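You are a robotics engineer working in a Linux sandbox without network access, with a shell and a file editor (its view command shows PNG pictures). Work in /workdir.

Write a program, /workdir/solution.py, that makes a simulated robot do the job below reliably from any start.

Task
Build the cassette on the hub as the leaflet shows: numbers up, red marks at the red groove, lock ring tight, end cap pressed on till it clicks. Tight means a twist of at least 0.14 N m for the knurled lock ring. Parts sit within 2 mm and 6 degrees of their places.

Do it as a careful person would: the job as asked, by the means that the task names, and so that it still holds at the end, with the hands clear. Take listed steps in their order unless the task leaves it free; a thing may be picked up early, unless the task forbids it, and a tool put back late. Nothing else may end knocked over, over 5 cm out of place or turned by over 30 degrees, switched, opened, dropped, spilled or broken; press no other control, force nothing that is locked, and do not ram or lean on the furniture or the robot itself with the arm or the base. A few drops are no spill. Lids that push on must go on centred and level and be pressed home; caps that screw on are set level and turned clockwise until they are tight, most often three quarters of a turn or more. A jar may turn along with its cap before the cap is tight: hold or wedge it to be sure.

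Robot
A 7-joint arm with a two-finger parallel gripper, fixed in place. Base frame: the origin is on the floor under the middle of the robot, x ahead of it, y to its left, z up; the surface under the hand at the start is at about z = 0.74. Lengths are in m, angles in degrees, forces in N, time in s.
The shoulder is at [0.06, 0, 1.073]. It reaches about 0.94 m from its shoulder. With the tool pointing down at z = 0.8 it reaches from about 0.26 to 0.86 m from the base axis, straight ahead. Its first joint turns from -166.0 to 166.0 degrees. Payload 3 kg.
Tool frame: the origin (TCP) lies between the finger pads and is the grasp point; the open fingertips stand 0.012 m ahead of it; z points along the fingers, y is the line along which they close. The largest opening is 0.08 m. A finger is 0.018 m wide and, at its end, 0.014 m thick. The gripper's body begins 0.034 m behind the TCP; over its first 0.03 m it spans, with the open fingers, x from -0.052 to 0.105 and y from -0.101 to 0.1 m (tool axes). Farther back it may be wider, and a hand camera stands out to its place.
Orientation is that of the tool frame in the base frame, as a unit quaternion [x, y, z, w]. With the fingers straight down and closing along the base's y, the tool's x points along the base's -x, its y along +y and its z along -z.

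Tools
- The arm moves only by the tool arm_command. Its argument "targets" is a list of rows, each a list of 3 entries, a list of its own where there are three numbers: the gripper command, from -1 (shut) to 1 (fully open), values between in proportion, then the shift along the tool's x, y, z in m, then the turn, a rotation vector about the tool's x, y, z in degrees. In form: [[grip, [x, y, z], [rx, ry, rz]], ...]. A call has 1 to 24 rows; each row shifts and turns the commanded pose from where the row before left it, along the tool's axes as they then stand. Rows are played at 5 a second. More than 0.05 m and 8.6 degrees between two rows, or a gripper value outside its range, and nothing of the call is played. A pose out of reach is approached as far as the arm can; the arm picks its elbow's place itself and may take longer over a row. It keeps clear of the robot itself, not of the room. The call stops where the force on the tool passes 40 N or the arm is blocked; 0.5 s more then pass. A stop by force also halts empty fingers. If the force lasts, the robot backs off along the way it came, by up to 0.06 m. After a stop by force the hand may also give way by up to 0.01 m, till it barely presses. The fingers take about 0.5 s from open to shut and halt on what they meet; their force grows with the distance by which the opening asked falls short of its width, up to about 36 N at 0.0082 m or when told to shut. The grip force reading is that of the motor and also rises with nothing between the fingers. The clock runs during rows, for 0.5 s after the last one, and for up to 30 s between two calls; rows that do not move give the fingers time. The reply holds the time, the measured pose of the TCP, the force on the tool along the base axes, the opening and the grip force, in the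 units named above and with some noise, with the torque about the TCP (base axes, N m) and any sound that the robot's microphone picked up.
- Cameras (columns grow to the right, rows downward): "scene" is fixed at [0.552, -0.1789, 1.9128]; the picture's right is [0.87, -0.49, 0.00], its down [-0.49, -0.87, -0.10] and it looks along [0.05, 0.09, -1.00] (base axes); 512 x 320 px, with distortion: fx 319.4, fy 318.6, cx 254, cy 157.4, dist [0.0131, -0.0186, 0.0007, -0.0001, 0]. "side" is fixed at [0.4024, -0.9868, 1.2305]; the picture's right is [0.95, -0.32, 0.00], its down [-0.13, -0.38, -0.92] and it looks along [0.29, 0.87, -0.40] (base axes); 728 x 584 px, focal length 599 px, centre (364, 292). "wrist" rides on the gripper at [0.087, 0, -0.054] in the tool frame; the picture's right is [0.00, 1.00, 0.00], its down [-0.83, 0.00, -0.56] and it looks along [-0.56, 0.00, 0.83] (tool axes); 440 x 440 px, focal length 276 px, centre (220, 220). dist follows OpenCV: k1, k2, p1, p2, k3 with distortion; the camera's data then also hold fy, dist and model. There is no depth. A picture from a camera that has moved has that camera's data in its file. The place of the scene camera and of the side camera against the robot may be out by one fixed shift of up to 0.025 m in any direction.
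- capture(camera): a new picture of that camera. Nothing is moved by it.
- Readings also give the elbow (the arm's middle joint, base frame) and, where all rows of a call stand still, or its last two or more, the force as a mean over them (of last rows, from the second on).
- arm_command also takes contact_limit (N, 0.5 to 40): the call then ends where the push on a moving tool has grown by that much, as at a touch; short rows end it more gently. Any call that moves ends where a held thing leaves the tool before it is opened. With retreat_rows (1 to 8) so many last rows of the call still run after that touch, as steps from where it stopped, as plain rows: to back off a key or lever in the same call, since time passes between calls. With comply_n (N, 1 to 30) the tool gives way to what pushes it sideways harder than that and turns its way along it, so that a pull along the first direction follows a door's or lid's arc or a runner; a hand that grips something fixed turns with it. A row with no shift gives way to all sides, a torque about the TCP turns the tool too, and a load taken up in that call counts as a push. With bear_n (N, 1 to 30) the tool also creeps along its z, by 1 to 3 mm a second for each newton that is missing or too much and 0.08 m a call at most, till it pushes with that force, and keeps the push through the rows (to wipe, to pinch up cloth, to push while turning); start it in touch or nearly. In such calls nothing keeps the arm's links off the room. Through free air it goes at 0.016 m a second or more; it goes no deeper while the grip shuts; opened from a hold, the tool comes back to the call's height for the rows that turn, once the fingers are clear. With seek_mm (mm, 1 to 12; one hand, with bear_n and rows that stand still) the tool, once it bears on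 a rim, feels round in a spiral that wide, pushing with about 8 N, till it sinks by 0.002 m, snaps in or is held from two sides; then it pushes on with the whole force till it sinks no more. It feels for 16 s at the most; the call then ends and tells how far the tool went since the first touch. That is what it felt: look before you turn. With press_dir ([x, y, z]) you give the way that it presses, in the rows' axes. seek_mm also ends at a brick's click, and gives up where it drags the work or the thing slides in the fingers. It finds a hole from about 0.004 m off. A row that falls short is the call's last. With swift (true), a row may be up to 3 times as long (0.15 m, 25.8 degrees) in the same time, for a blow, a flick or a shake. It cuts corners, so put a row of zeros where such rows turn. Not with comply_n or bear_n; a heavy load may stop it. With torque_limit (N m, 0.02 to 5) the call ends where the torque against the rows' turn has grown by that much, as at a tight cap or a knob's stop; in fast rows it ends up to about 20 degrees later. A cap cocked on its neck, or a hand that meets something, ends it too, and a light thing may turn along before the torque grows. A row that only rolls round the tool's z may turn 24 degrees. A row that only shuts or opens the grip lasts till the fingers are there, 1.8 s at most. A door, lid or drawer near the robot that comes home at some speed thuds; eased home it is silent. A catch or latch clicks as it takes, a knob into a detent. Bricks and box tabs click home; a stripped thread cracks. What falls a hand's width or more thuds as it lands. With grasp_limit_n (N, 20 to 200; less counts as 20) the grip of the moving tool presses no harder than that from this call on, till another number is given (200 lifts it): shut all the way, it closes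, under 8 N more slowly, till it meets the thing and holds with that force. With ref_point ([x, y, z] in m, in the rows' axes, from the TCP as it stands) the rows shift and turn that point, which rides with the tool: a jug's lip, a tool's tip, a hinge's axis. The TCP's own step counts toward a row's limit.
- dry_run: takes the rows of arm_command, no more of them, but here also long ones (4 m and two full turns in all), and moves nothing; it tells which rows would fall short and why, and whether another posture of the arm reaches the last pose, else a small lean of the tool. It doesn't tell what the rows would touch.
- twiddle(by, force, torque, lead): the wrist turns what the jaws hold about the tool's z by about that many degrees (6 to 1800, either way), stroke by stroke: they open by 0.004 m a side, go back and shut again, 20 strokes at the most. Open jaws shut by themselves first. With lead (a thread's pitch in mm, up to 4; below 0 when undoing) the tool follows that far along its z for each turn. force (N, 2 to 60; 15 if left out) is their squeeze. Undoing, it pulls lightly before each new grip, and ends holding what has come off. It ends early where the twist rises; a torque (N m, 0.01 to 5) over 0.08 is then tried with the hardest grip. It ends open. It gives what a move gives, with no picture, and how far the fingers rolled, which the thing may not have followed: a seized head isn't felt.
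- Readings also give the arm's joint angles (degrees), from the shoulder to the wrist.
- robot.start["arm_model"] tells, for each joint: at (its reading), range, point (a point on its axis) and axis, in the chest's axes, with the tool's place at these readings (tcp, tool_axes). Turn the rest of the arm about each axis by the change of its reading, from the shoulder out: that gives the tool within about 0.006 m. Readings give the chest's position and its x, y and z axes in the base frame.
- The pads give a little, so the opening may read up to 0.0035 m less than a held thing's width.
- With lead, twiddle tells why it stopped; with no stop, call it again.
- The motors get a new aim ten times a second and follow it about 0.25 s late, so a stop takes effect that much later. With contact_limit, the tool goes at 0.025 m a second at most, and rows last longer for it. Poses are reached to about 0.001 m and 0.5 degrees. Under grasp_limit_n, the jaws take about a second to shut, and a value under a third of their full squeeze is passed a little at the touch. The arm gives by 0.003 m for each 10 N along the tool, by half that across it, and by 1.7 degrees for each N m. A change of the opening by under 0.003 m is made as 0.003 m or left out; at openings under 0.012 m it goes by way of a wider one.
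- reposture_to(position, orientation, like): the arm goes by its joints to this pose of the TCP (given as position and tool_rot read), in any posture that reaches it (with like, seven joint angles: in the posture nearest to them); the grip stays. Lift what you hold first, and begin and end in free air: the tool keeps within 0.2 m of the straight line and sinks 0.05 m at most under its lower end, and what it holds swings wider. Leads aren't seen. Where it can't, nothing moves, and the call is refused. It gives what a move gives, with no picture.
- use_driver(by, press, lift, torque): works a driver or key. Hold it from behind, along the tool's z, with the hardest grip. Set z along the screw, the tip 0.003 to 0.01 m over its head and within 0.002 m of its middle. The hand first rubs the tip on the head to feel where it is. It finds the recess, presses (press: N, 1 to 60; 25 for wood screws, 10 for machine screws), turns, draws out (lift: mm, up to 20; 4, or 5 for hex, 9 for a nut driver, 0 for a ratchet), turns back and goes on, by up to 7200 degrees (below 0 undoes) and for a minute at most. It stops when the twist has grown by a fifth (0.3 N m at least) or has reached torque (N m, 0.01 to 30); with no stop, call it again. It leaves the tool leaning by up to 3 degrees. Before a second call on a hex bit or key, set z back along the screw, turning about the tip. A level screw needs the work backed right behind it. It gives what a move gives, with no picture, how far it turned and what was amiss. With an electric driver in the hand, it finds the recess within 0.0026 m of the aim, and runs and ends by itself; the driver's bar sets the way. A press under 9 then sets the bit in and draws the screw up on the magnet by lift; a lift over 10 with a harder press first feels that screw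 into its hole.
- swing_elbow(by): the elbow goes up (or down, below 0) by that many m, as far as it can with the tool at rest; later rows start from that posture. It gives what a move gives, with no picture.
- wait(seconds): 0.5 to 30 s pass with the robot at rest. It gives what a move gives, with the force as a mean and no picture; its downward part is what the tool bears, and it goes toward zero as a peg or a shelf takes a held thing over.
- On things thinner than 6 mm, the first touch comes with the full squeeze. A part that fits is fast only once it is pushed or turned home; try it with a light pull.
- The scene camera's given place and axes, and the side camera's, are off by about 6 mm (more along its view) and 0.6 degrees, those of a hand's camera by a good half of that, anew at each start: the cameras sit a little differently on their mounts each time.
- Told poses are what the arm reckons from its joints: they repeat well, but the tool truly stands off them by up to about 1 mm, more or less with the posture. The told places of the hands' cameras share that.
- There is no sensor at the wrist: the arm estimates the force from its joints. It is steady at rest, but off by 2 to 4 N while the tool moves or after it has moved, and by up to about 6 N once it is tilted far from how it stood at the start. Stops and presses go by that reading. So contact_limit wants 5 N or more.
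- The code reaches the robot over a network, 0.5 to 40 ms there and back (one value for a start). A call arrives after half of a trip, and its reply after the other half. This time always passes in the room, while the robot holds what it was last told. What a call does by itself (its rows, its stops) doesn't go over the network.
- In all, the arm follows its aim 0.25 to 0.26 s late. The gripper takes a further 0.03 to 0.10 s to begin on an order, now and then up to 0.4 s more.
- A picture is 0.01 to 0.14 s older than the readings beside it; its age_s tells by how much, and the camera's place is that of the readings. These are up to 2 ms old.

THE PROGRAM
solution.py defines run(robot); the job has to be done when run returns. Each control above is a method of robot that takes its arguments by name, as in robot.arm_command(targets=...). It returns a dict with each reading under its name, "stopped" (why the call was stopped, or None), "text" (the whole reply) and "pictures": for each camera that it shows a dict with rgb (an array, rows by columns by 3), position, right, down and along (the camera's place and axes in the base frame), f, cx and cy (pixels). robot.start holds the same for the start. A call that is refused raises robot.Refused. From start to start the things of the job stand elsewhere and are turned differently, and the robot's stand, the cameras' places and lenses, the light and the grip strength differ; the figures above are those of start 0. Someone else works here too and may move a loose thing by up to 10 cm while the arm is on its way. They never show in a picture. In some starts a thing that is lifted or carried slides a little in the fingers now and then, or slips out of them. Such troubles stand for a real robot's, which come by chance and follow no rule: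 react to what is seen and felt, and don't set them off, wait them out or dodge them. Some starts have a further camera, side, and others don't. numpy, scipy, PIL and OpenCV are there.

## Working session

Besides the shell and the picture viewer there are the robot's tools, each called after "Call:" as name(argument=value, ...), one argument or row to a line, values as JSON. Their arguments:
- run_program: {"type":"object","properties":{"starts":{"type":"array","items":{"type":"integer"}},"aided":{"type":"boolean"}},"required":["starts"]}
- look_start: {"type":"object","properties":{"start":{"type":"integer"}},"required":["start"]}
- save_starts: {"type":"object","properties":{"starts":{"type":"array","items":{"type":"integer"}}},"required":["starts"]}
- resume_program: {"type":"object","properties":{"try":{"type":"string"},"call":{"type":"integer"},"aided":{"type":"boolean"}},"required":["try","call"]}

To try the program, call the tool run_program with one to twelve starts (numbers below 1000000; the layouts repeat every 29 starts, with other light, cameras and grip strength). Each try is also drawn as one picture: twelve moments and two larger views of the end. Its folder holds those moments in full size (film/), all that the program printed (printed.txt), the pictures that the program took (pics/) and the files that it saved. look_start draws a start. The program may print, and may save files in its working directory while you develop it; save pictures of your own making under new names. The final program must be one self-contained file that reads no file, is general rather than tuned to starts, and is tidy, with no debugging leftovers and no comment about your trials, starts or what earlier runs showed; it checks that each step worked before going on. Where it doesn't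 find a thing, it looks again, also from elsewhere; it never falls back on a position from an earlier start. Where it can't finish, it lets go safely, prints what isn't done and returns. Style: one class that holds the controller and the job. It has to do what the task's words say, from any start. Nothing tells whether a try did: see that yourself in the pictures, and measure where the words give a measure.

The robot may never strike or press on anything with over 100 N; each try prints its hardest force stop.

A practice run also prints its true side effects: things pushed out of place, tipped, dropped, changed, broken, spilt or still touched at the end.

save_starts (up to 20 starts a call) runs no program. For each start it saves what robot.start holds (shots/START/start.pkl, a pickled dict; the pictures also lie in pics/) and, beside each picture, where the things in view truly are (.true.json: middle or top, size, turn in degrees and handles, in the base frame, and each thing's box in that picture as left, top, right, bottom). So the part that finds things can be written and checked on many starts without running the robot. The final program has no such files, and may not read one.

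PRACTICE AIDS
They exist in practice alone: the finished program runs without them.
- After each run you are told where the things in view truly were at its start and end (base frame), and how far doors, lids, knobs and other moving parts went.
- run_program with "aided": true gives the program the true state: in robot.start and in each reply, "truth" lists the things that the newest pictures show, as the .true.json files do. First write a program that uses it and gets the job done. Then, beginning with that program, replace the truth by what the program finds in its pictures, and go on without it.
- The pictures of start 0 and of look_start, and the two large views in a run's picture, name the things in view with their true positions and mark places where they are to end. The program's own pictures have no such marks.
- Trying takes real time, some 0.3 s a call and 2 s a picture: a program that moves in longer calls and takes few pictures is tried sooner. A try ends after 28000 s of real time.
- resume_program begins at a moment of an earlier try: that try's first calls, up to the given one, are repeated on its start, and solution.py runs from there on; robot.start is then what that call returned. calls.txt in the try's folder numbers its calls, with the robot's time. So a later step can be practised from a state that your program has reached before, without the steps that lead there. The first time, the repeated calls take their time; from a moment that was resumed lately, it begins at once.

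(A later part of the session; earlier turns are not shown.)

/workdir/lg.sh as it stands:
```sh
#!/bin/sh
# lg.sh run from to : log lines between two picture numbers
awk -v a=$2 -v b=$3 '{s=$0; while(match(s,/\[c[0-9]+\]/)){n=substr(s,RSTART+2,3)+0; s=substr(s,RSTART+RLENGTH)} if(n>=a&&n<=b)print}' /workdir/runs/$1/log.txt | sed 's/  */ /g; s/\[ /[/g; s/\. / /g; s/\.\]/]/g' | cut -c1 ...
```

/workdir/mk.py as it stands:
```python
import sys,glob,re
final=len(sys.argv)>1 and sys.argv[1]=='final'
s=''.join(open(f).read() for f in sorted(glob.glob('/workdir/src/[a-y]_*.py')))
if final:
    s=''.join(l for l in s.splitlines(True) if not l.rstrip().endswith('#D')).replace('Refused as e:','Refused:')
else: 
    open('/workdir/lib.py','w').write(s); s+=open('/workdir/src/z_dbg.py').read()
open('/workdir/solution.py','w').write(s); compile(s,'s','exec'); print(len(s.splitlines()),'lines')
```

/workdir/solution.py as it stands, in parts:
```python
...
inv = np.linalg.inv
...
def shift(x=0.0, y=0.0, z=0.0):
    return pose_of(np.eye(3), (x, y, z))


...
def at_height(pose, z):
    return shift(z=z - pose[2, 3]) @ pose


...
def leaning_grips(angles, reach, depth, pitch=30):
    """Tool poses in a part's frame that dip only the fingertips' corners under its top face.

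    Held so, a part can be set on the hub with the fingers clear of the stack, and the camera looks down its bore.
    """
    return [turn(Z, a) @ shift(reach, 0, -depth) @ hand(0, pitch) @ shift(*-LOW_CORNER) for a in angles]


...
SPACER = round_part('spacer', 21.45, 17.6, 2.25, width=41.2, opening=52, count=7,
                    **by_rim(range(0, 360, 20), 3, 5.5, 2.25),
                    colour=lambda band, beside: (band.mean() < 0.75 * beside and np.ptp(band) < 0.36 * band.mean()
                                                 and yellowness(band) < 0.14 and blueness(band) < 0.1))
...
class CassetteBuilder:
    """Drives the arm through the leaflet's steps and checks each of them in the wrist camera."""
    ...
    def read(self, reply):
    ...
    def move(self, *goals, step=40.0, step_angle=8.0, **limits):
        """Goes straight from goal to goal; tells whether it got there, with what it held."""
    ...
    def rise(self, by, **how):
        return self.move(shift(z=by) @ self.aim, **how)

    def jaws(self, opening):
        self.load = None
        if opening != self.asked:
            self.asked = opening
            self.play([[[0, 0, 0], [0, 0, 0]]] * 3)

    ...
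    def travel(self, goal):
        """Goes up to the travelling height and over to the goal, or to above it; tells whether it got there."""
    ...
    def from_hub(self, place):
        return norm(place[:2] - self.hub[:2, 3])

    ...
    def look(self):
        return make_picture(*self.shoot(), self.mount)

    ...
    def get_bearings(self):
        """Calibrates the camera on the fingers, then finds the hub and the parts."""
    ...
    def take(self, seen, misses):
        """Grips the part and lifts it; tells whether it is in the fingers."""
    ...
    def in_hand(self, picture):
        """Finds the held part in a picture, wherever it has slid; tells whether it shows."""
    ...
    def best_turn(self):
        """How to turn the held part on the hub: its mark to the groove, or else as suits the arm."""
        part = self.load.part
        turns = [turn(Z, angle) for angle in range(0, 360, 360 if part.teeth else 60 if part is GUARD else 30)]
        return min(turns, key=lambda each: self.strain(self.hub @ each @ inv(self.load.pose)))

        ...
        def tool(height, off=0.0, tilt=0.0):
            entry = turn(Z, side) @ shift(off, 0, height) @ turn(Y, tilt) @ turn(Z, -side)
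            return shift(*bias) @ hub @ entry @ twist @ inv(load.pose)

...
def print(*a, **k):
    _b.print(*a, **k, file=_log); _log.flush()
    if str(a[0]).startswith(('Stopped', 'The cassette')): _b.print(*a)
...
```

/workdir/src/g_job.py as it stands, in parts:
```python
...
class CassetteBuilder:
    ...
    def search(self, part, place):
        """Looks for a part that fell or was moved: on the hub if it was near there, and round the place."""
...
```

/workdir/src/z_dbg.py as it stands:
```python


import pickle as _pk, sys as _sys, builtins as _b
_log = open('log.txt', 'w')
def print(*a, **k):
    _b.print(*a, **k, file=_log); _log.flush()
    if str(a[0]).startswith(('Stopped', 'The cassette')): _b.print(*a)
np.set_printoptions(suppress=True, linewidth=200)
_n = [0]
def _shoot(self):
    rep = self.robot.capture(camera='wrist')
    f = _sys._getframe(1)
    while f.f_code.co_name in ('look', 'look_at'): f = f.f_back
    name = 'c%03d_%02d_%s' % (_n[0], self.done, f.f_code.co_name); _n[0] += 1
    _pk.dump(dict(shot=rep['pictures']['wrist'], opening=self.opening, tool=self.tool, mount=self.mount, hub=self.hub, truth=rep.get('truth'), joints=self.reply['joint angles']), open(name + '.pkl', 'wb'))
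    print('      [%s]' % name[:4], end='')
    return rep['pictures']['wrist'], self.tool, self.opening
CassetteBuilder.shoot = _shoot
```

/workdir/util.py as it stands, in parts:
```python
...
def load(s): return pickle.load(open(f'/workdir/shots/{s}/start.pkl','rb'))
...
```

```bash
cd /workdir; for r in 029_start7 031_start7 032_start7; do echo == $r; tail -32 runs/$r/solution.py | grep -v "^import\|_pk\|_log\|^$" | head -22 | cut -c1-170; sed 's/  */ /g' runs/$r/log.txt | cut -c1-130 | grep -v "^cal\|stock\|hover\|down" | head -24; done 2>&1 | head -120
```

```text
== 029_start7
    return rep['pictures']['wrist'], self.tool, self.opening
CassetteBuilder.shoot = _shoot
def run(robot):
    b = CassetteBuilder(robot)
    b.get_bearings()
    part = SPROCKETS[4]
    seen = b.locate(part)
    t = lambda p: np.tan(np.radians(p))
    def front(pitch, x, depth):   # front edge crosses the mid plane at x
        s, c = np.sin(np.radians(pitch)), np.cos(np.radians(pitch))
        return x + 18 * c - (depth - 18 * s - 0.9) * t(pitch)
    for name, reach, depth, pitch in [('p0', front(0, 15.5, 5), 5, 0), ('p10', front(10, 15.5, 7), 7, 10), ('steep30', -15.5 - 4.1 * t(30), 5, 30), ('p20', front(20, 15.5
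        print('==', name, round(reach, 1))
        grips = leaning_grips(range(9, 360, 18), reach, depth, pitch)
        grip = b.choose_grip(seen, grips, 0)
        b.jaws(80)
        pose = b.home_in(seen, grip)
        if pose is None: break
        seen.pose = pose
        b.land(pose @ grip, 0.8)
        down = b.aim
        held = inv(b.tool) @ pose
 [c000] [c001] [c002] [c003] [c004]cal [ 1.04 -1.93 7.5 ] [-0.02 0.12 -0.17] 0.86
 [c005] [c006] [c007] [c008]hub [650.13 -0.26 889.39] groove 179.7 red 0.72 [0.83, 0.78, 0.83, 0.78]
== p0 33.5
 grip 20T sprocket cost 0.00 room 153 yaw -113 pitch 0
 asked 77 op 77.0 0.2 [-0.4, -1.5, 1.1]
 asked 74 op 74.5 1.2 [0.0, -4.2, 0.0]
 STOP stopped in row 3: the held thing left the tool; the commanded pose is now the measured one [ 618.7 -451.2 773.2] [-0.6, -8.1
 asked 68 op 64.2 11.1 [-0.6, -8.1, -0.3]
 [c011] held [ 0.1 -3.7 9.3] [ 30.5 -15.1 2.9] sc [0.03 0.2 ] op 64.2
== p10 32.7
 grip 20T sprocket cost 0.00 room 128 yaw -113 pitch 10
 asked 77 op 77.1 0.8 [-1.9, -2.3, -0.3]
 asked 74 op 74.8 0.5 [-1.0, -3.0, 0.9]
 STOP stopped in row 3: the held thing left the tool; the commanded pose is now the measured one [ 616.2 -448.1 772. ] [-0.7, -1.9
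 asked 68 op 66.6 1.5 [-0.7, -1.9, 1.3]
 [c014] held [ 2.3 4.2 -0. ] [ 8.5 -5. -0.5] sc [0.06 0.15] op 66.6
== steep30 -17.9
 grip 20T sprocket cost 0.01 room 75 yaw -84 pitch 30
 asked 77 op 77.2 0.9 [-1.2, -2.6, 0.4]
 asked 74 op 71.7 9.2 [-1.7, 2.7, 3.6]
 STOP stopped in row 3: the held thing left the tool; the commanded pose is now the measured one [ 635.5 -392.6 778.1] [0.9, -0.5,
 asked 68 op 67.5 1.3 [0.9, -0.5, 2.7]
 [c017] held [-0.6 -9. -2.7] [-2.2 -0.2 -0.1] sc [0.05 0.84] op 67.5
 [c018] held [ 0.4 8.7 -14.6] [21.6 -2.6 0. ] sc [0.01 0.13] op 68.1
== 031_start7
    print('      [%s]' % name[:4], end='')
    return rep['pictures']['wrist'], self.tool, self.opening
CassetteBuilder.shoot = _shoot
def run(robot):
    b = CassetteBuilder(robot)
    b.get_bearings()
    part = SPROCKETS[4]
    seen = b.locate(part)
    for roll, d, pitch, sq in ((12, 2.2, 30, 0), (9, 1.8, 30, 0), (15, 2.6, 30, 0), (12, 2.2, 15, 0)):
        grips = [turn(Z, a) @ shift(1, s * 30.9, -d) @ turn(X, -s * roll) @ hand(0, pitch) @ shift(0, s * 5.2, 0) @ shift(*-LOW_CORNER) for a in range(0, 360, 60) for s i
        print('==', roll, d, pitch)
        grip = b.choose_grip(seen, grips, 0)
        b.jaws(15.5)
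        pose = b.home_in(seen, grip)
        if pose is None: break
        seen.pose = pose
        b.land(pose @ grip, 1.0)
        down = b.aim
        held = inv(b.tool) @ pose
        b.jaws(sq); print('   op %.1f' % b.opening, b.reply['finger_force'], b.reply['ft_force'])
        held = b.in_hand(part, held, b.look())
        if held is not None:
 [c000] [c001] [c002] [c003] [c004]cal [ 1.04 -1.94 7.5 ] [-0.02 0.12 -0.17] 0.86
 [c005] [c006] [c007] [c008]hub [650.12 -0.2 889.34] groove 180.2 red 0.73 [0.84, 0.77, 0.85, 0.8]
== 12 2.2 30
 grip 20T sprocket cost 0.05 room 22 yaw -9 pitch 32
 op 9.6 21.0 [-0.2, -1.6, 1.3]
 [c011] held [-0.2 -0.8 -0.4] [ 0. -0.1 0.1] sc [0.91 0.91] op 9.6
 STOP stopped in row 4: the held thing left the tool; the commanded pose is now the measured one [ 632.8 -383.2 784.6] [-0.8, -1.0
 [c012] held [-0.8 -1.7 0.4] [ 2.3 -3. -0.3] sc [0.03 0.07] op 0.0
== 032_start7
def run(robot):
    b = CassetteBuilder(robot)
    b.get_bearings()
    part = SPROCKETS[4]
    seen = b.locate(part)
    for pitch, op, x0, d0, x1, d1, mid, sq in ((40, 10, 23.0, 2.0, 24.0, 2.6, None, 0), (32, 10, 23.0, 2.0, 24.2, 2.6, None, 0), (40, 11.5, 22.6, 2.0, 24.0, 2.8, 8.4, 0),
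        grips = leaning_grips(range(0, 360, 60), x0, d0, pitch)
        print('==', pitch, op, x0, d0, x1, d1, mid, sq)
        grip = b.choose_grip(seen, grips, 0)
        b.jaws(op)
        pose = b.home_in(seen, grip)
        if pose is None: break
        seen.pose = pose
        b.land(pose @ grip, 0.6)
        frame = pose @ turn(Z, heading(grip[:3, 3]))
        if mid: b.jaws(mid); print('   mid %.1f' % b.opening, b.reply['finger_force'])
        b.move(shift(*frame[:3, :3] @ [x1 - x0, 0, d0 - d1]) @ b.aim, step=0.5)
        c0 = apply(inv(frame) @ b.tool, LOW_CORNER); F = b.reply['ft_force']
        down = b.aim
        held = inv(b.tool) @ pose
        b.jaws(sq); print('   corner', c0.round(2), F, apply(inv(frame) @ b.tool, LOW_CORNER).round(2), 'op %.1f' % b.opening, b.reply['finger_force'], b.reply['ft_force'
        held = b.in_hand(part, held, b.look())
 [c000] [c001] [c002] [c003] [c004]cal [ 1.04 -1.93 7.5 ] [-0.02 0.12 -0.17] 0.86
 [c005] [c006] [c007] [c008]hub [650.08 -0.23 889.44] groove 180.1 red 0.73 [0.84, 0.79, 0.85, 0.8]
== 40 10 23.0 2.0 24.0 2.6 None 0
 grip 20T sprocket cost 0.04 room 45 yaw -122 pitch 40
 corner [24.06 -0.09 -1.52] [-0.5, -0.2, 3.6] [24.33 -0.03 -1.32] op 6.0 21.2 [-1.6, -1.6, 3.6]
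 [c011] held [-0.4 0. 0.4] [ 1.4 -0.5 0.3] sc [0.94 0.94] op 6.0
 in part [23.9 0.11 -1.3 ]
 [c012] held [ 0. -0. -0.1] [ 0.1 -0. -0.1] sc [0.92 0.92] op 6.0
 [c013] held [ 0. 0. -0.1] [-0.3 0.1 -0. ] sc [0.93 0.93] op 6.0
== 32 10 23.0 2.0 24.2 2.6 None 0
 grip 20T sprocket cost 0.03 room 76 yaw -122 pitch 32
 corner [24.31 0.27 -1.31] [-1.4, -1.2, 4.3] [24.73 0.54 -1.41] op 6.2 13.2 [-0.5, -1.8, 4.2]
 [c016] held [0.6 0.2 1.8] [ 4.1 -3.2 -0.6] sc [0.92 0.92] op 6.2
 in part [24.99 0.15 -0.91]
 [c017] held [-0. -0. -0.1] [-0. 0. 0.] sc [0.89 0.89] op 6.2
 [c018] held [-0. 0.1 -0.1] [-0.4 0.1 0. ] sc [0.89 0.89] op 6.2
== 40 11.5 22.6 2.0 24.0 2.8 8.4 0
 grip 20T sprocket cost 0.04 room 39 yaw -123 pitch 40
 mid 8.3 0.0
```

```bash
cd /workdir; python3 mk.py; cat >> solution.py <<'E'

def run(robot):
    b = CassetteBuilder(robot)
    b.get_bearings()
    part = SPACER
    part.grips = leaning_grips(range(0, 360, 20), 3.5, 13); part.second_grips = []
    pool = [s for s in b.sightings if s.part is SPACER and b.from_hub(s.pose[:3, 3]) > 130]
    for n in range(22):
        if not pool: break
        seen = pool.pop(0)
        b.sightings = [s for s in b.sightings if s is not seen]
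        print('* carry', n, b.reply['clock'])
        if not b.take(seen, []):
            continue
        t0 = b.reply['clock']
        def see(tag):
            if not b.load: return False
            p0 = b.load.pose; b.in_hand(b.look())
            d = (b.load.pose - p0)[:3, 3]
            print('    SEE', tag, 't %.1f' % (b.reply['clock'] - t0), 'tool', d.round(1), 'world', (b.tool[:3, :3] @ d).round(1), 'at', b.load.pose[:3, 3].round(1))
            return True
        goal = b.hub @ b.best_turn() @ inv(b.load.pose)
        ok = b.travel(goal) and b.move(shift(z=32) @ goal, step=20) and see('hub')
        if ok:
            b.robot.wait(seconds=4); b.read(b.robot.wait(seconds=3)); ok = see('wait')
        if ok and b.travel(b.load.origin) and b.move(shift(z=20) @ b.load.origin, step=25) and see('back'):
            pose = at_height(b.load.origin @ b.first, b.load.origin[2, 3] + b.first[2, 3] * 0) if 0 else b.home
            b.move(shift(z=6) @ pose @ inv(b.load.pose), step=5); b.move(shift(z=0.5) @ pose @ inv(b.load.pose), step=2, contact_limit=8)
            b.jaws(part.opening); b.rise(25, step=10)
            pool.append(seen)
        else:
            print('    GONE t %.1f' % (b.reply['clock'] - t0))
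_hi = CassetteBuilder.home_in
def _home(self, seen, grip):
    self.home = _hi(self, seen, grip); return self.home
CassetteBuilder.home_in = _home
E
```

```text
1311 lines
```

Call:
run_program(
  starts=[100,104,107,108,111],
)

```text
start 100: the program ran to its end; ended at 671 s after 433 calls; force stops 2, the hardest at 40 N; side effects: none; picture: runs/037_start100/film.png
truly, at the start (base frame, m): spoke guard middle [0.621, 0.204, 0.765], turned -70.0 degrees; gold shim middle [0.556, 0.093, 0.765], turned -70.0 degrees; thirty-two tooth sprocket middle [0.781, -0.307, 0.765], turned -124.0 degrees; black spacer middle [0.478, -0.085, 0.765], turned -70.0 degrees; twenty-nine tooth sprocket middle [0.688, 0.053, 0.765], turned -20.0 degrees; black spacer middle [0.452, -0.015, 0.765], turned -70.0 degrees; twenty-six tooth sprocket middle [0.797, -0.462, 0.765], turned -69.0 degrees; black spacer middle [0.555, -0.245, 0.765], turned -89.0 degrees; twenty-three tooth sprocket middle [0.558, -0.012, 0.765], turned -95.0 degrees; black spacer middle [0.556, -0.32, 0.765], turned -89.0 degrees; twenty tooth sprocket middle [0.667, -0.488, 0.765], turned -29.0 degrees; black spacer middle [0.557, -0.395, 0.765], turned -89.0 degrees; eighteen tooth sprocket middle [0.475, 0.181, 0.765], turned -40.0 degrees; black spacer middle [0.557, -0.47, 0.765], turned -89.0 degrees; sixteen tooth sprocket middle [0.645, -0.262, 0.765], turned -144.0 degrees; black spacer middle [0.401, 0.121, 0.765], turned -70.0 degrees
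truly, at the end (base frame, m): spoke guard middle [0.612, 0.201, 0.765], turned -70.0 degrees; gold shim middle [0.546, 0.092, 0.765], turned -70.0 degrees; thirty-two tooth sprocket middle [0.751, -0.308, 0.765], turned -122.0 degrees; black spacer middle [0.499, -0.051, 0.759], turned 106.0 degrees; twenty-nine tooth sprocket middle [0.677, 0.05, 0.765], turned -20.0 degrees; black spacer middle [0.41, 0.071, 0.753], turned 123.0 degrees; twenty-six tooth sprocket middle [0.778, -0.461, 0.765], turned -66.0 degrees; black spacer middle [0.376, -0.026, 0.741], turned 17.0 degrees; twenty-three tooth sprocket middle [0.544, -0.019, 0.766], turned -87.0 degrees; black spacer middle [0.536, -0.327, 0.763], turned 50.0 degrees; twenty tooth sprocket middle [0.65, -0.495, 0.765], turned -27.0 degrees; black spacer middle [0.574, -0.398, 0.753], turned -23.0 degrees; eighteen tooth sprocket middle [0.475, 0.184, 0.766], turned -41.0 degrees; black spacer middle [0.547, -0.481, 0.763], turned -83.0 degrees; sixteen tooth sprocket middle [0.612, -0.272, 0.765], turned -144.0 degrees; black spacer middle [0.426, 0.146, 0.753], turned -24.0 degrees

start 104: the program ran to its end; ended at 932 s after 583 calls; force stops 0; side effects: none; picture: runs/037_start104/film.png
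truly, at the start (base frame, m): spoke guard middle [0.784, 0.309, 0.765], turned -96.0 degrees; gold shim middle [0.675, 0.24, 0.765], turned -96.0 degrees; thirty-two tooth sprocket middle [0.742, -0.264, 0.765], turned -129.0 degrees; black spacer middle [0.525, 0.116, 0.765], turned -96.0 degrees; twenty-nine tooth sprocket middle [0.775, 0.144, 0.765], turned -46.0 degrees; black spacer middle [0.534, 0.191, 0.765], turned -96.0 degrees; twenty-six tooth sprocket middle [0.747, -0.419, 0.765], turned -74.0 degrees; black spacer middle [0.521, -0.185, 0.765], turned -94.0 degrees; twenty-three tooth sprocket middle [0.629, 0.145, 0.765], turned -121.0 degrees; black spacer middle [0.517, -0.26, 0.765], turned -94.0 degrees; twenty tooth sprocket middle [0.616, -0.436, 0.765], turned -34.0 degrees; black spacer middle [0.512, -0.335, 0.765], turned -94.0 degrees; eighteen tooth sprocket middle [0.643, 0.355, 0.765], turned -66.0 degrees; black spacer middle [0.507, -0.41, 0.765], turned -94.0 degrees; sixteen tooth sprocket middle [0.609, -0.209, 0.765], turned -149.0 degrees; black spacer middle [0.55, 0.335, 0.765], turned -96.0 degrees
truly, at the end (base frame, m): spoke guard middle [0.784, 0.309, 0.765], turned -96.0 degrees; gold shim middle [0.675, 0.24, 0.765], turned -96.0 degrees; thirty-two tooth sprocket middle [0.742, -0.263, 0.765], turned -129.0 degrees; black spacer middle [0.524, 0.117, 0.765], turned -148.0 degrees; twenty-nine tooth sprocket middle [0.775, 0.144, 0.765], turned -46.0 degrees; black spacer middle [0.536, 0.19, 0.765], turned -91.0 degrees; twenty-six tooth sprocket middle [0.746, -0.419, 0.765], turned -74.0 degrees; black spacer middle [0.533, -0.182, 0.764], turned -127.0 degrees; twenty-three tooth sprocket middle [0.629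, 0.145, 0.765], turned -121.0 degrees; black spacer middle [0.518, -0.257, 0.765], turned -171.0 degrees; twenty tooth sprocket middle [0.615, -0.435, 0.765], turned -34.0 degrees; black spacer middle [0.513, -0.332, 0.766], turned -171.0 degrees; eighteen tooth sprocket middle [0.643, 0.355, 0.765], turned -66.0 degrees; black spacer middle [0.509, -0.408, 0.765], turned 24.0 degrees; sixteen tooth sprocket middle [0.611, -0.208, 0.765], turned -149.0 degrees; black spacer middle [0.553, 0.334, 0.766], turned -91.0 degrees

start 107: the program ran to its end; ended at 938 s after 589 calls; force stops 0; side effects: none; picture: runs/037_start107/film.png
truly, at the start (base frame, m): spoke guard middle [0.647, 0.23, 0.765], turned -107.0 degrees; gold shim middle [0.529, 0.181, 0.765], turned -107.0 degrees; thirty-two tooth sprocket middle [0.772, -0.316, 0.765], turned -139.0 degrees; black spacer middle [0.359, 0.085, 0.765], turned -107.0 degrees; twenty-nine tooth sprocket middle [0.61, 0.069, 0.765], turned -57.0 degrees; black spacer middle [0.381, 0.157, 0.765], turned -107.0 degrees; twenty-six tooth sprocket middle [0.75, -0.47, 0.765], turned -84.0 degrees; black spacer middle [0.569, -0.2, 0.765], turned -104.0 degrees; twenty-three tooth sprocket middle [0.467, 0.095, 0.765], turned -132.0 degrees; black spacer middle [0.551, -0.273, 0.765], turned -104.0 degrees; twenty tooth sprocket middle [0.618, -0.464, 0.765], turned -44.0 degrees; black spacer middle [0.534, -0.346, 0.765], turned -104.0 degrees; eighteen tooth sprocket middle [0.517, 0.3, 0.765], turned -77.0 degrees; black spacer middle [0.516, -0.419, 0.765], turned -104.0 degrees; sixteen tooth sprocket middle [0.652, -0.239, 0.765], turned -159.0 degrees; black spacer middle [0.422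, 0.296, 0.765], turned -107.0 degrees
truly, at the end (base frame, m): spoke guard middle [0.648, 0.23, 0.765], turned -107.0 degrees; gold shim middle [0.529, 0.181, 0.765], turned -107.0 degrees; thirty-two tooth sprocket middle [0.772, -0.316, 0.765], turned -139.0 degrees; black spacer middle [0.361, 0.085, 0.765], turned 174.0 degrees; twenty-nine tooth sprocket middle [0.611, 0.069, 0.765], turned -57.0 degrees; black spacer middle [0.383, 0.156, 0.765], turned -149.0 degrees; twenty-six tooth sprocket middle [0.75, -0.47, 0.765], turned -84.0 degrees; black spacer middle [0.569, -0.2, 0.765], turned -104.0 degrees; twenty-three tooth sprocket middle [0.467, 0.095, 0.765], turned -132.0 degrees; black spacer middle [0.546, -0.273, 0.766], turned -155.0 degrees; twenty tooth sprocket middle [0.618, -0.464, 0.765], turned -44.0 degrees; black spacer middle [0.534, -0.347, 0.765], turned 169.0 degrees; eighteen tooth sprocket middle [0.517, 0.3, 0.765], turned -77.0 degrees; black spacer middle [0.516, -0.418, 0.765], turned 90.0 degrees; sixteen tooth sprocket middle [0.652, -0.24, 0.765], turned -159.0 degrees; black spacer middle [0.424, 0.296, 0.765], turned -112.0 degrees

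start 108: the program ran to its end; ended at 976 s after 610 calls; force stops 0; side effects: none; picture: runs/037_start108/film.png
truly, at the start (base frame, m): spoke guard middle [0.703, 0.365, 0.765], turned -73.0 degrees; gold shim middle [0.632, 0.258, 0.765], turned -73.0 degrees; thirty-two tooth sprocket middle [0.819, -0.233, 0.765], turned -130.0 degrees; black spacer middle [0.544, 0.084, 0.765], turned -73.0 degrees; twenty-nine tooth sprocket middle [0.762, 0.21, 0.765], turned -23.0 degrees; black spacer middle [0.522, 0.156, 0.765], turned -73.0 degrees; twenty-six tooth sprocket middle [0.821, -0.389, 0.765], turned -75.0 degrees; black spacer middle [0.6, -0.15, 0.765], turned -95.0 degrees; twenty-three tooth sprocket middle [0.628, 0.153, 0.765], turned -98.0 degrees; black spacer middle [0.594, -0.225, 0.765], turned -95.0 degrees; twenty tooth sprocket middle [0.689, -0.403, 0.765], turned -35.0 degrees; black spacer middle [0.587, -0.299, 0.765], turned -95.0 degrees; eighteen tooth sprocket middle [0.556, 0.35, 0.765], turned -43.0 degrees; black spacer middle [0.581, -0.374, 0.765], turned -95.0 degrees; sixteen tooth sprocket middle [0.687, -0.176, 0.765], turned -150.0 degrees; black spacer middle [0.479, 0.294, 0.765], turned -73.0 degrees
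truly, at the end (base frame, m): spoke guard middle [0.703, 0.364, 0.765], turned -73.0 degrees; gold shim middle [0.632, 0.257, 0.765], turned -73.0 degrees; thirty-two tooth sprocket middle [0.819, -0.233, 0.765], turned -130.0 degrees; black spacer middle [0.546, 0.083, 0.765], turned -71.0 degrees; twenty-nine tooth sprocket middle [0.762, 0.21, 0.765], turned -23.0 degrees; black spacer middle [0.525, 0.156, 0.765], turned 90.0 degrees; twenty-six tooth sprocket middle [0.821, -0.389, 0.765], turned -75.0 degrees; black spacer middle [0.6, -0.15, 0.765], turned -95.0 degrees; twenty-three tooth sprocket middle [0.628, 0.152, 0.765], turned -98.0 degrees; black spacer middle [0.594, -0.223, 0.765], turned 72.0 degrees; twenty tooth sprocket middle [0.69, -0.403, 0.765], turned -35.0 degrees; black spacer middle [0.589, -0.298, 0.765], turned -170.0 degrees; eighteen tooth sprocket middle [0.556, 0.35, 0.765], turned -43.0 degrees; black spacer middle [0.584, -0.372, 0.765], turned 31.0 degrees; sixteen tooth sprocket middle [0.688, -0.176, 0.765], turned -150.0 degrees; black spacer middle [0.481, 0.294, 0.765], turned -130.0 degrees

start 111: the program ran to its end; ended at 996 s after 615 calls; force stops 0; side effects: none; picture: runs/037_start111/film.png
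truly, at the start (base frame, m): spoke guard middle [0.729, 0.337, 0.765], turned -73.0 degrees; gold shim middle [0.657, 0.23, 0.765], turned -73.0 degrees; thirty-two tooth sprocket middle [0.709, -0.302, 0.765], turned -139.0 degrees; black spacer middle [0.569, 0.057, 0.765], turned -73.0 degrees; twenty-nine tooth sprocket middle [0.787, 0.182, 0.765], turned -23.0 degrees; black spacer middle [0.547, 0.128, 0.765], turned -73.0 degrees; twenty-six tooth sprocket middle [0.685, -0.456, 0.765], turned -84.0 degrees; black spacer middle [0.506, -0.185, 0.765], turned -104.0 degrees; twenty-three tooth sprocket middle [0.653, 0.125, 0.765], turned -98.0 degrees; black spacer middle [0.488, -0.258, 0.765], turned -104.0 degrees; twenty tooth sprocket middle [0.553, -0.449, 0.765], turned -44.0 degrees; black spacer middle [0.469, -0.33, 0.765], turned -104.0 degrees; eighteen tooth sprocket middle [0.581, 0.323, 0.765], turned -43.0 degrees; black spacer middle [0.451, -0.403, 0.765], turned -104.0 degrees; sixteen tooth sprocket middle [0.588, -0.225, 0.765], turned -159.0 degrees; black spacer middle [0.504, 0.267, 0.765], turned -73.0 degrees
truly, at the end (base frame, m): spoke guard middle [0.729, 0.336, 0.765], turned -73.0 degrees; gold shim middle [0.657, 0.23, 0.765], turned -73.0 degrees; thirty-two tooth sprocket middle [0.71, -0.302, 0.765], turned -140.0 degrees; black spacer middle [0.57, 0.056, 0.765], turned -73.0 degrees; twenty-nine tooth sprocket middle [0.787, 0.182, 0.765], turned -23.0 degrees; black spacer middle [0.549, 0.128, 0.765], turned 90.0 degrees; twenty-six tooth sprocket middle [0.686, -0.455, 0.765], turned -85.0 degrees; black spacer middle [0.51, -0.182, 0.766], turned 169.0 degrees; twenty-three tooth sprocket middle [0.653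, 0.125, 0.765], turned -98.0 degrees; black spacer middle [0.491, -0.254, 0.765], turned 169.0 degrees; twenty tooth sprocket middle [0.554, -0.447, 0.765], turned -44.0 degrees; black spacer middle [0.471, -0.327, 0.765], turned 170.0 degrees; eighteen tooth sprocket middle [0.582, 0.322, 0.765], turned -43.0 degrees; black spacer middle [0.454, -0.399, 0.765], turned -49.0 degrees; sixteen tooth sprocket middle [0.59, -0.223, 0.765], turned -159.0 degrees; black spacer middle [0.506, 0.267, 0.765], turned -130.0 degrees
```

```bash
cd /workdir; cat > t.py <<'E'
import re,glob,math
for f in sorted(glob.glob('runs/037*/log.txt')):
    n='';out=[];N=0
    for l in open(f):
        if l.startswith('* '): n=l.split()[2]; N+=1
        m=re.search(r'SEE (\w+) t (\S+) tool (\[.*?\]) world (\[.*?\])',l)
        if m:
            a=list(map(float,m[3][1:-1].split()))
            if math.hypot(*a)>1.2: out.append('#%s %s t%s tool%s world%s'%(n,m[1],m[2],m[3],m[4]))
        if re.search('LOST|GONE|take f|passed its|not at',l): out.append('#%s %s'%(n,re.sub(r'\[c\d+\]','',l).strip()[:40]))
    print(f[5:-8],N,re.sub(' +',' ',' | '.join(out)))
E
python3 t.py; ./lg.sh 037_start104 9 22 130;  ./lg.sh 037_start100 9 22 130
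```

```text
037_start100 19 #0 STOP stopped in row 20: the force on the | #0 STOP stopped in row 4: the force on the | #1 hub t6.4 tool[ 5.2 -0. 1.2] world[-5.1 -0.1 1.5] | #6 LOST spacer [ 554. -249. 916.] | #6 GONE t 2.1 | #7 LOST spacer [ 543. -405. 889.] | #7 GONE t 1.7 | #8 not at hover | #16 LOST spacer [457. -15. 880.] | #16 GONE t 1.7 | #17 not at hover | #18 not at hover
037_start104 22 #2 hub t7.3 tool[1.6 0.2 0.9] world[-1.8 0.2 -0. ] | #2 wait t15.5 tool[ 4.8 0. -0.3] world[-4. 0. 2.6] | #9 back t23.0 tool[-0.9 0.1 0.9] world[-0.3 -0.2 -1.2] | #10 LOST spacer [ 507. -408. 800.] | #10 take failed op 33.0 | #11 hub t5.6 tool[0.7 0.2 1.1] world[-1.2 0.2 -0.6] | #12 hub t6.0 tool[-1. -0. 0.8] world[ 0.5 -0. -1.2] | #14 back t20.8 tool[ 1.1 -0. -0.8] world[0.5 0.2 1.2] | #16 take failed op 41.5 | #18 hub t6.0 tool[-1.3 -0. 1. ] world[ 0.6 -0. -1.5] | #19 hub t6.6 tool[5.7 0.1 0.8] world[-5.3 0.1 2.2]
037_start107 22 #4 back t21.3 tool[-4. 0. -0.8] world[-0.7 3.8 -1.3] | #7 hub t6.6 tool[-1.3 -0.1 0. ] world[ 1.1 -0.1 -0.6] | #11 hub t5.5 tool[-3.1 -0.2 1.7] world[ 1.8 -0.2 -3. ] | #11 back t19.5 tool[-4.4 0. -1.9] world[-2.4 4.1 -0.6] | #12 LOST spacer [ 552. -272. 799.] | #12 take failed op 32.1 | #13 back t20.9 tool[-4.3 -0.1 -1.4] world[-4.2 -1.4 -0.9] | #19 hub t6.3 tool[-3.3 -0.1 0.9] world[ 2.5 -0.1 -2.4]
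037_start108 22 #0 back t21.5 tool[-1.3 -0.1 -0.7] world[-1.5 -0.4 -0. ] | #2 hub t6.3 tool[-1. 0. 0.7] world[ 0.5 0. -1.1] | #4 back t20.4 tool[2.8 0.2 0.6] world[ 1.9 -1.9 0.9] | #5 hub t7.3 tool[-6.5 -0.2 -1.6] world[ 6.4 -0.2 -1.9] | #6 back t21.7 tool[-3.6 -0.1 -0.6] world[-3.3 -1.1 -1.3] | #11 hub t7.2 tool[-3.2 -0.1 -1.5] world[ 3.5 -0.1 -0.3] | #12 back t21.1 tool[-3.9 -0. 0.2] world[-3.1 -1.1 -2.1] | #13 back t20.9 tool[1.3 0.1 1.2] world[-1.3 1.1 -0.4] | #18 back t21.5 tool[-3.2 -0. 0.2] world[-2.5 -0.9 -1.8]
037_start111 22 #4 back t19.8 tool[-1.1 0. -1.3] world[-1.2 -1. 0.6] | #7 hub t6.5 tool[-2.6 -0.1 -1. ] world[ 2.8 -0.1 -0.4] | #12 hub t6.2 tool[3.5 0. 1.7] world[-3.8 0. 0.3] | #12 back t20.4 tool[ 3.9 -0.1 -0.5] world[2.9 1.1 2.5] | #14 back t22.9 tool[-5.5 -0.2 -1.4] world[-5.2 -1.7 -1.5] | #16 hub t5.9 tool[-1.8 0.3 -0.9] world[ 2. 0.3 -0.1]
 [c009] [c010] hover [517.1 -259.3 766.4] d [1.1 1 -0.2] [0 -0.4 -0.4] lean 0.0 sc 0.83 0.81
 down [-0.1 -0 -0.1] F [1.9, 0.0, 0.6]
 op 41.8 27.0
 [c011] held [0.1 0.3 -0 ] [-0 -0.1 -0 ] sc [0.82 0.82] op 41.8
 [c012] held [0 0.1 -0 ] [-0 0.1 0 ] sc [0.83 0.83] op 41.8
 SEE hub t 6.4 tool [-0.1 0.1 0 ] world [0 0.1 -0 ] at [0.3 0.3 2.3]
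 [c013] held [-0 0 0] [-0 0 0] sc [0.84 0.83] op 41.8
 SEE wait t 14.6 tool [0 0 -0] world [-0 0 0] at [0.3 0.3 2.3]
 [c014] held [-0.1 -0.1 0.1] [0.2 0.1 -0 ] sc [0.85 0.85] op 41.8
 SEE back t 20.8 tool [0.1 -0.1 -0.1] world [0 0.1 0.1] at [0.5 0.2 2.2]
* carry 1 88.9
 grip spacer cost 0.47 #10/18 room 20 9.3 yaw -160 pitch 30
 [c015] [c016] hover [512.5 -334.3 766.6] d [1.2 0.9 0.2] [0 -0.2 0.2] lean 0.0 sc 0.83 0.81
 down [0 0.1 -0.4] F [0.1, 0.4, 0.8]
 op 41.8 26.6
 [c017] held [0 0.4 0 ] [-0.1 0.2 0 ] sc [0.87 0.87] op 41.8
 [c018] held [-1 0.2 0 ] [0.1 0.4 -0 ] sc [0.82 0.82] op 41.5
 SEE hub t 6.3 tool [0.9 0.2 0.5] world [-1 0.2 0 ] at [1.6 0.4 2.6]
 [c019] held [-0.1 0 0.1] [0 -0.2 0 ] sc [0.83 0.83] op 41.5
 SEE wait t 14.5 tool [0.2 0 -0 ] world [-0.1 0 0.1] at [1.8 0.4 2.6]
 [c020] held [0 -0 0] [-0.1 0.2 0 ] sc [0.86 0.86] op 41.5
 SEE back t 20.6 tool [-0 -0 -0] world [-0 0 0] at [1.8 0.4 2.6]
* carry 2 132.0
 grip spacer cost 0.57 #10/18 room 20 9.1 yaw -160 pitch 30
 [c021] [c022] hover [521.6 -184.5 766.4] d [0.8 1.4 0.5] [-0.2 -0.4 -0.2] lean 0.0 sc 0.83 0.84
 down [-0.2 -0.3 -0 ] F [0.4, -0.5, 0.8]
 op 41.8 26.6
 [c009] [c010] hover [555 -244.4 766.4] d [3.6 1.1 -0.1] [0 -0.2 -0.5] lean 0.0 sc 0.84 0.82
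 down [-0.4 -0.5 0.4] F [0.4, -1.3, -0.2]
 op 41.3 44.1
 [c011] held [-0.3 -0 0 ] [0 0.3 -0 ] sc [0.91 0.91] op 41.3
 [c012] held [0.1 -0 -0.3] [0.1 -0.3 0 ] sc [0.85 0.85] op 41.3
 SEE hub t 7.7 tool [-0.2 -0 0.2] world [0.1 -0 -0.3] at [-0 0.4 3 ]
 [c013] held [-0.1 -0 0.1] [0.1 -0 0 ] sc [0.85 0.85] op 41.3
 SEE wait t 16.0 tool [0.1 -0 -0 ] world [-0.1 -0 0.1] at [0.1 0.4 3 ]
 [c014] held [-0.1 -0.1 0.3] [0.2 0.5 -0 ] sc [0.88 0.88] op 41.3
 SEE back t 23.4 tool [0.3 -0.1 -0.2] world [0.1 0.1 0.3] at [0.3 0.3 2.8]
 STOP stopped in row 20: the force on the tool passed its limit at 40 N (the read [556.8 -250.8 779 ] [-0.6, -4.6, 0.5]
 STOP stopped in row 4: the force on the tool passed its limit at 40 N (the readi [556.6 -253 778.7] [-3.8, -3.5, 0.0]
* carry 1 94.8
 grip spacer cost 0.35 #11/18 room 27 18.1 yaw -140 pitch 30
 [c015] [c016] hover [555.7 -395.6 766 ] d [2.8 -0.7 -0.6] [-0 -0 0] lean 0.0 sc 0.83 0.87
 down [-0 0.4 -0.1] F [0.5, -0.7, -0.3]
 op 41.3 44.9
 [c017] held [-0.3 -0.2 0.2] [0.1 0.5 -0 ] sc [0.94 0.94] op 41.3
 [c018] held [-5.1 -0 1.5] [0 1.9 -0 ] sc [0.27 0.82] op 41.2
 SEE hub t 6.4 tool [5.2 -0 1.2] world [-5.1 -0.1 1.5] at [6.1 -0.6 3.6]
 [c019] held [-0 -0 0.1] [0.1 0.1 -0 ] sc [0.83 0.83] op 41.2
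 SEE wait t 14.7 tool [0.1 -0 -0.1] world [-0 -0 0.1] at [6.2 -0.6 3.5]
 [c020] held [0.4 -0.1 -0.7] [0.1 -0.6 0 ] sc [0.88 0.88] op 41.2
 SEE back t 20.9 tool [-0.7 -0.1 0.4] world [-0.3 -0.2 -0.7] at [5.6 -0.7 3.9]
* carry 2 137.6
 grip spacer cost 0.45 #10/18 room 21 8.6 yaw -160 pitch 30
 [c021] [c022] hover [554.9 -320.2 766.1] d [2.7 0.1 -0.4] [-0.1 0.6 -0.3] lean 0.0 sc 0.81 0.82
 down [-0.1 -0.1 0.4] F [0.2, -2.2, 0.5]
 op 41.3 44.8
```

```bash
cd /workdir && wc -l src/* && cat src/a_geo.py src/d_parts.py
```

```text
   73 src/a_geo.py
  138 src/b_pic.py
  103 src/c_out.py
   93 src/d_parts.py
  169 src/e_find.py
   66 src/f_arm.py
  651 src/g_job.py
   43 src/inject.txt
   18 src/z_dbg.py
 1354 total
"""Builds the 12-32 cassette on its hub, guided by the wrist camera.

Lengths are in millimetres and angles in degrees; poses are 4 x 4 matrices.
A part's frame lies in the middle of its top face, with x towards its red mark.
The hub's frame lies in the middle of the splined body's rim, with x towards the red groove.
"""
from types import SimpleNamespace as Record

import cv2
import numpy as np
from scipy.spatial.transform import Rotation

X, Y, Z = np.eye(3)
inv = np.linalg.inv
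norm = np.linalg.norm


# ---------------------------------------------------------------- poses

def pose_of(rotation, place=(0, 0, 0)):
    pose = np.eye(4)
    pose[:3, :3], pose[:3, 3] = rotation, place
    return pose


def shift(x=0.0, y=0.0, z=0.0):
    return pose_of(np.eye(3), (x, y, z))


def turn(axis, angle=1.0):
    """A turn about an axis; without an angle, the axis is a rotation vector in degrees."""
    return pose_of(cv2.Rodrigues(np.radians(np.multiply(axis, angle), dtype=float))[0])


def turn_vector(pose):
    return Rotation.from_matrix(pose[:3, :3]).as_rotvec(degrees=True)


def apply(pose, points):
    return np.asarray(points, float) @ pose[:3, :3].T + pose[:3, 3]


def heading(vector):
    return np.degrees(np.arctan2(vector[1], vector[0]))


def lean(pose):
    """How far the pose's z stands from upright."""
    return np.degrees(np.arccos(min(pose[2, 2], 1.0)))


def wrap(angle):
    return (angle + 180) % 360 - 180


def level(place, yaw=0.0):
    return shift(*place) @ turn(Z, yaw)


def at_height(pose, z):
    return shift(z=z - pose[2, 3]) @ pose


def hand(yaw, pitch):
    """Fingers down; the hand leans by pitch towards yaw, and the camera stands on the other side."""
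    return turn(Z, yaw) @ turn(Y, 180 + pitch)


def between(start, goal, step, step_angle):
    """Poses along the straight way from start to goal, the goal included."""
    way, swing = goal[:3, 3] - start[:3, 3], turn_vector(inv(start) @ goal)
    count = int(max(1, np.ceil(norm(way) / step), np.ceil(norm(swing) / step_angle)))
    return [shift(*way * share) @ start @ turn(swing, share) for share in np.arange(1, count + 1) / count]


# ---------------------------------------------------------------- the parts

TABLE = 740.0           # nominal heights; every one is measured again before it is used
BOARD = TABLE + 10
ON_PEG = TABLE + 26
HUB_RIM = TABLE + 149.5
LOW_CORNER = np.array([-9.0, 0, 12])  # of a fingertip, when the hand leans


def leaning_grips(angles, reach, depth, pitch=30):
    """Tool poses in a part's frame that dip only the fingertips' corners under its top face.

    Held so, a part can be set on the hub with the fingers clear of the stack, and the camera looks down its bore.
    """
    return [turn(Z, a) @ shift(reach, 0, -depth) @ hand(0, pitch) @ shift(*-LOW_CORNER) for a in angles]


def shallow_grips(angles, reach, thickness=1.8):
    """Grips for a part that lies on something: the fingertips go down to what it lies on."""
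    return [grip for pitch in (30, 43) for grip in leaning_grips(angles, reach, thickness + 0.7, pitch)]


def side_grips(depth, pitches):
    """Tool poses in a round part's frame with the pads' ends on both sides of it."""
    return [shift(z=-depth) @ hand(a, pitch) @ shift(z=-8.5) for pitch in pitches for a in range(0, 360, 15)]


def make_part(name, radius, rim, **traits):
    """width: what the jaws read when they hold it; opening, squeeze: what is asked of them before and then."""
    usual = dict(outline=rim, tube=None, teeth=0, round=False, count=1, thickness=1.8, lies_at=ON_PEG, pinched=False,
                 band=radius - 2, colour=lambda band, beside: True, least=0.45, slack=1.5, slide=None)
    part = Record(name=name, radius=radius, rim=rim, **{**usual, **traits})
    part.squeeze = traits.get('squeeze', max(part.width - 7, 0))
    return part


def sprocket(teeth, **traits):
    tip = 6.35 / np.sin(np.pi / teeth) + 2.1
    rim = teeth_outline(teeth, tip)
    outline = np.vstack([rim, windows_outline(21.9, tip - 11.8, 3.8)]) if teeth >= 18 else rim
    return make_part(f'{teeth}T sprocket', tip, rim, outline=outline, teeth=teeth, **traits)


def by_spoke(reach, depth=3.5, pitch=30):
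    spokes = range(0, 360, 60)
    return dict(grips=leaning_grips(spokes, reach, depth, pitch), pinched=True, squeeze=0,
                second_grips=shallow_grips(spokes, reach) if depth > 2.5 else [])


def by_rim(angles, reach, depth, thickness=1.8):
    return dict(grips=leaning_grips(angles, reach, depth), second_grips=shallow_grips(angles, 1, thickness))


def round_part(name, outer, inner, height, **traits):
    return make_part(name, outer, np.vstack([circle(outer), circle(inner)]), round=True, tube=(outer, inner, height),
                     band=(outer + inner) / 2, least=0.55, **{'thickness': height, **traits})


GUARD = make_part('spoke guard', 70.5, circle(70.5, 0, 60), width=10.6, opening=19, **by_spoke(40),
                  outline=np.vstack([circle(70.5, 0, 60), windows_outline(28.3, 51.3, 6.2)]))
SHIM = round_part('gold shim', 21.4, 17.6, 1.8, width=41.8, opening=52, **by_rim(range(0, 360, 20), 3, 5.5),
                  colour=lambda band, beside: yellowness(band) > 0.14 and redness(band) < 0.25)
SPACER = round_part('spacer', 21.45, 17.6, 2.25, width=41.2, opening=52, count=7,
                    **by_rim(range(0, 360, 20), 3, 5.5, 2.25),
                    colour=lambda band, beside: (band.mean() < 0.75 * beside and np.ptp(band) < 0.36 * band.mean()
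                                                 and yellowness(band) < 0.14 and blueness(band) < 0.1))
SPROCKETS = [sprocket(32, width=6, opening=13, **by_spoke(29.5)), sprocket(29, width=6, opening=13, **by_spoke(29.5)),
             sprocket(26, width=6, opening=13, **by_spoke(29.5)), sprocket(23, width=6, opening=13, **by_spoke(28.8)),
             sprocket(20, width=6, opening=10, **by_spoke(23, 2, 40), slack=0.6, slide=(1, 0, -0.6)),
             sprocket(18, width=73.6, opening=80, **by_rim(range(15, 360, 30), 5, 9)),
             sprocket(16, width=66.2, opening=78, **by_rim(range(10, 360, 20), 4, 7)),
             sprocket(14, width=58.1, opening=70, **by_rim(range(10, 360, 20), 3, 6)),
             sprocket(12, width=50.4, opening=62, **by_rim(range(10, 360, 20), 2.5, 5, 3), thickness=4.1,
                      lies_at=ON_PEG + 2.3)]
LOCK_RING = round_part('lock ring', 19.7, 10.95, 7.3, width=37.1, opening=50, thickness=13.6, lies_at=TABLE + 13.6,
                       grips=side_grips(3.5, [0]), second_grips=side_grips(3.5, [-10, -20, 15, 30, 42]),
                       colour=lambda band, beside: blueness(band) > 0.12)
END_CAP = round_part('end cap', 10, 7.4, 20.5, width=19.2, opening=34, lies_at=TABLE + 20.5,
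                     grips=side_grips(6.5, [0]), second_grips=side_grips(5, [-10, -20, 15, 30, 42]),
                     colour=lambda band, beside: redness(band) > 0.18)
HUB = make_part('hub', 16.2, np.vstack([circle(16.15), circle(14.65), circle(9.05)]), round=True, count=8, width=0)


def leaflet():
    """The parts in their order, each with the height of its top face over the hub's rim."""
    steps, top = [(GUARD, -38.8), (SHIM, -35.8)], -35.8
    stack = [part for each in SPROCKETS[:-2] for part in (each, SPACER)] + SPROCKETS[-2:]
    for part in stack:
        top += part.thickness
        steps.append((part, top))
    return steps + [(LOCK_RING, 9.3), (END_CAP, 23.2)]
```

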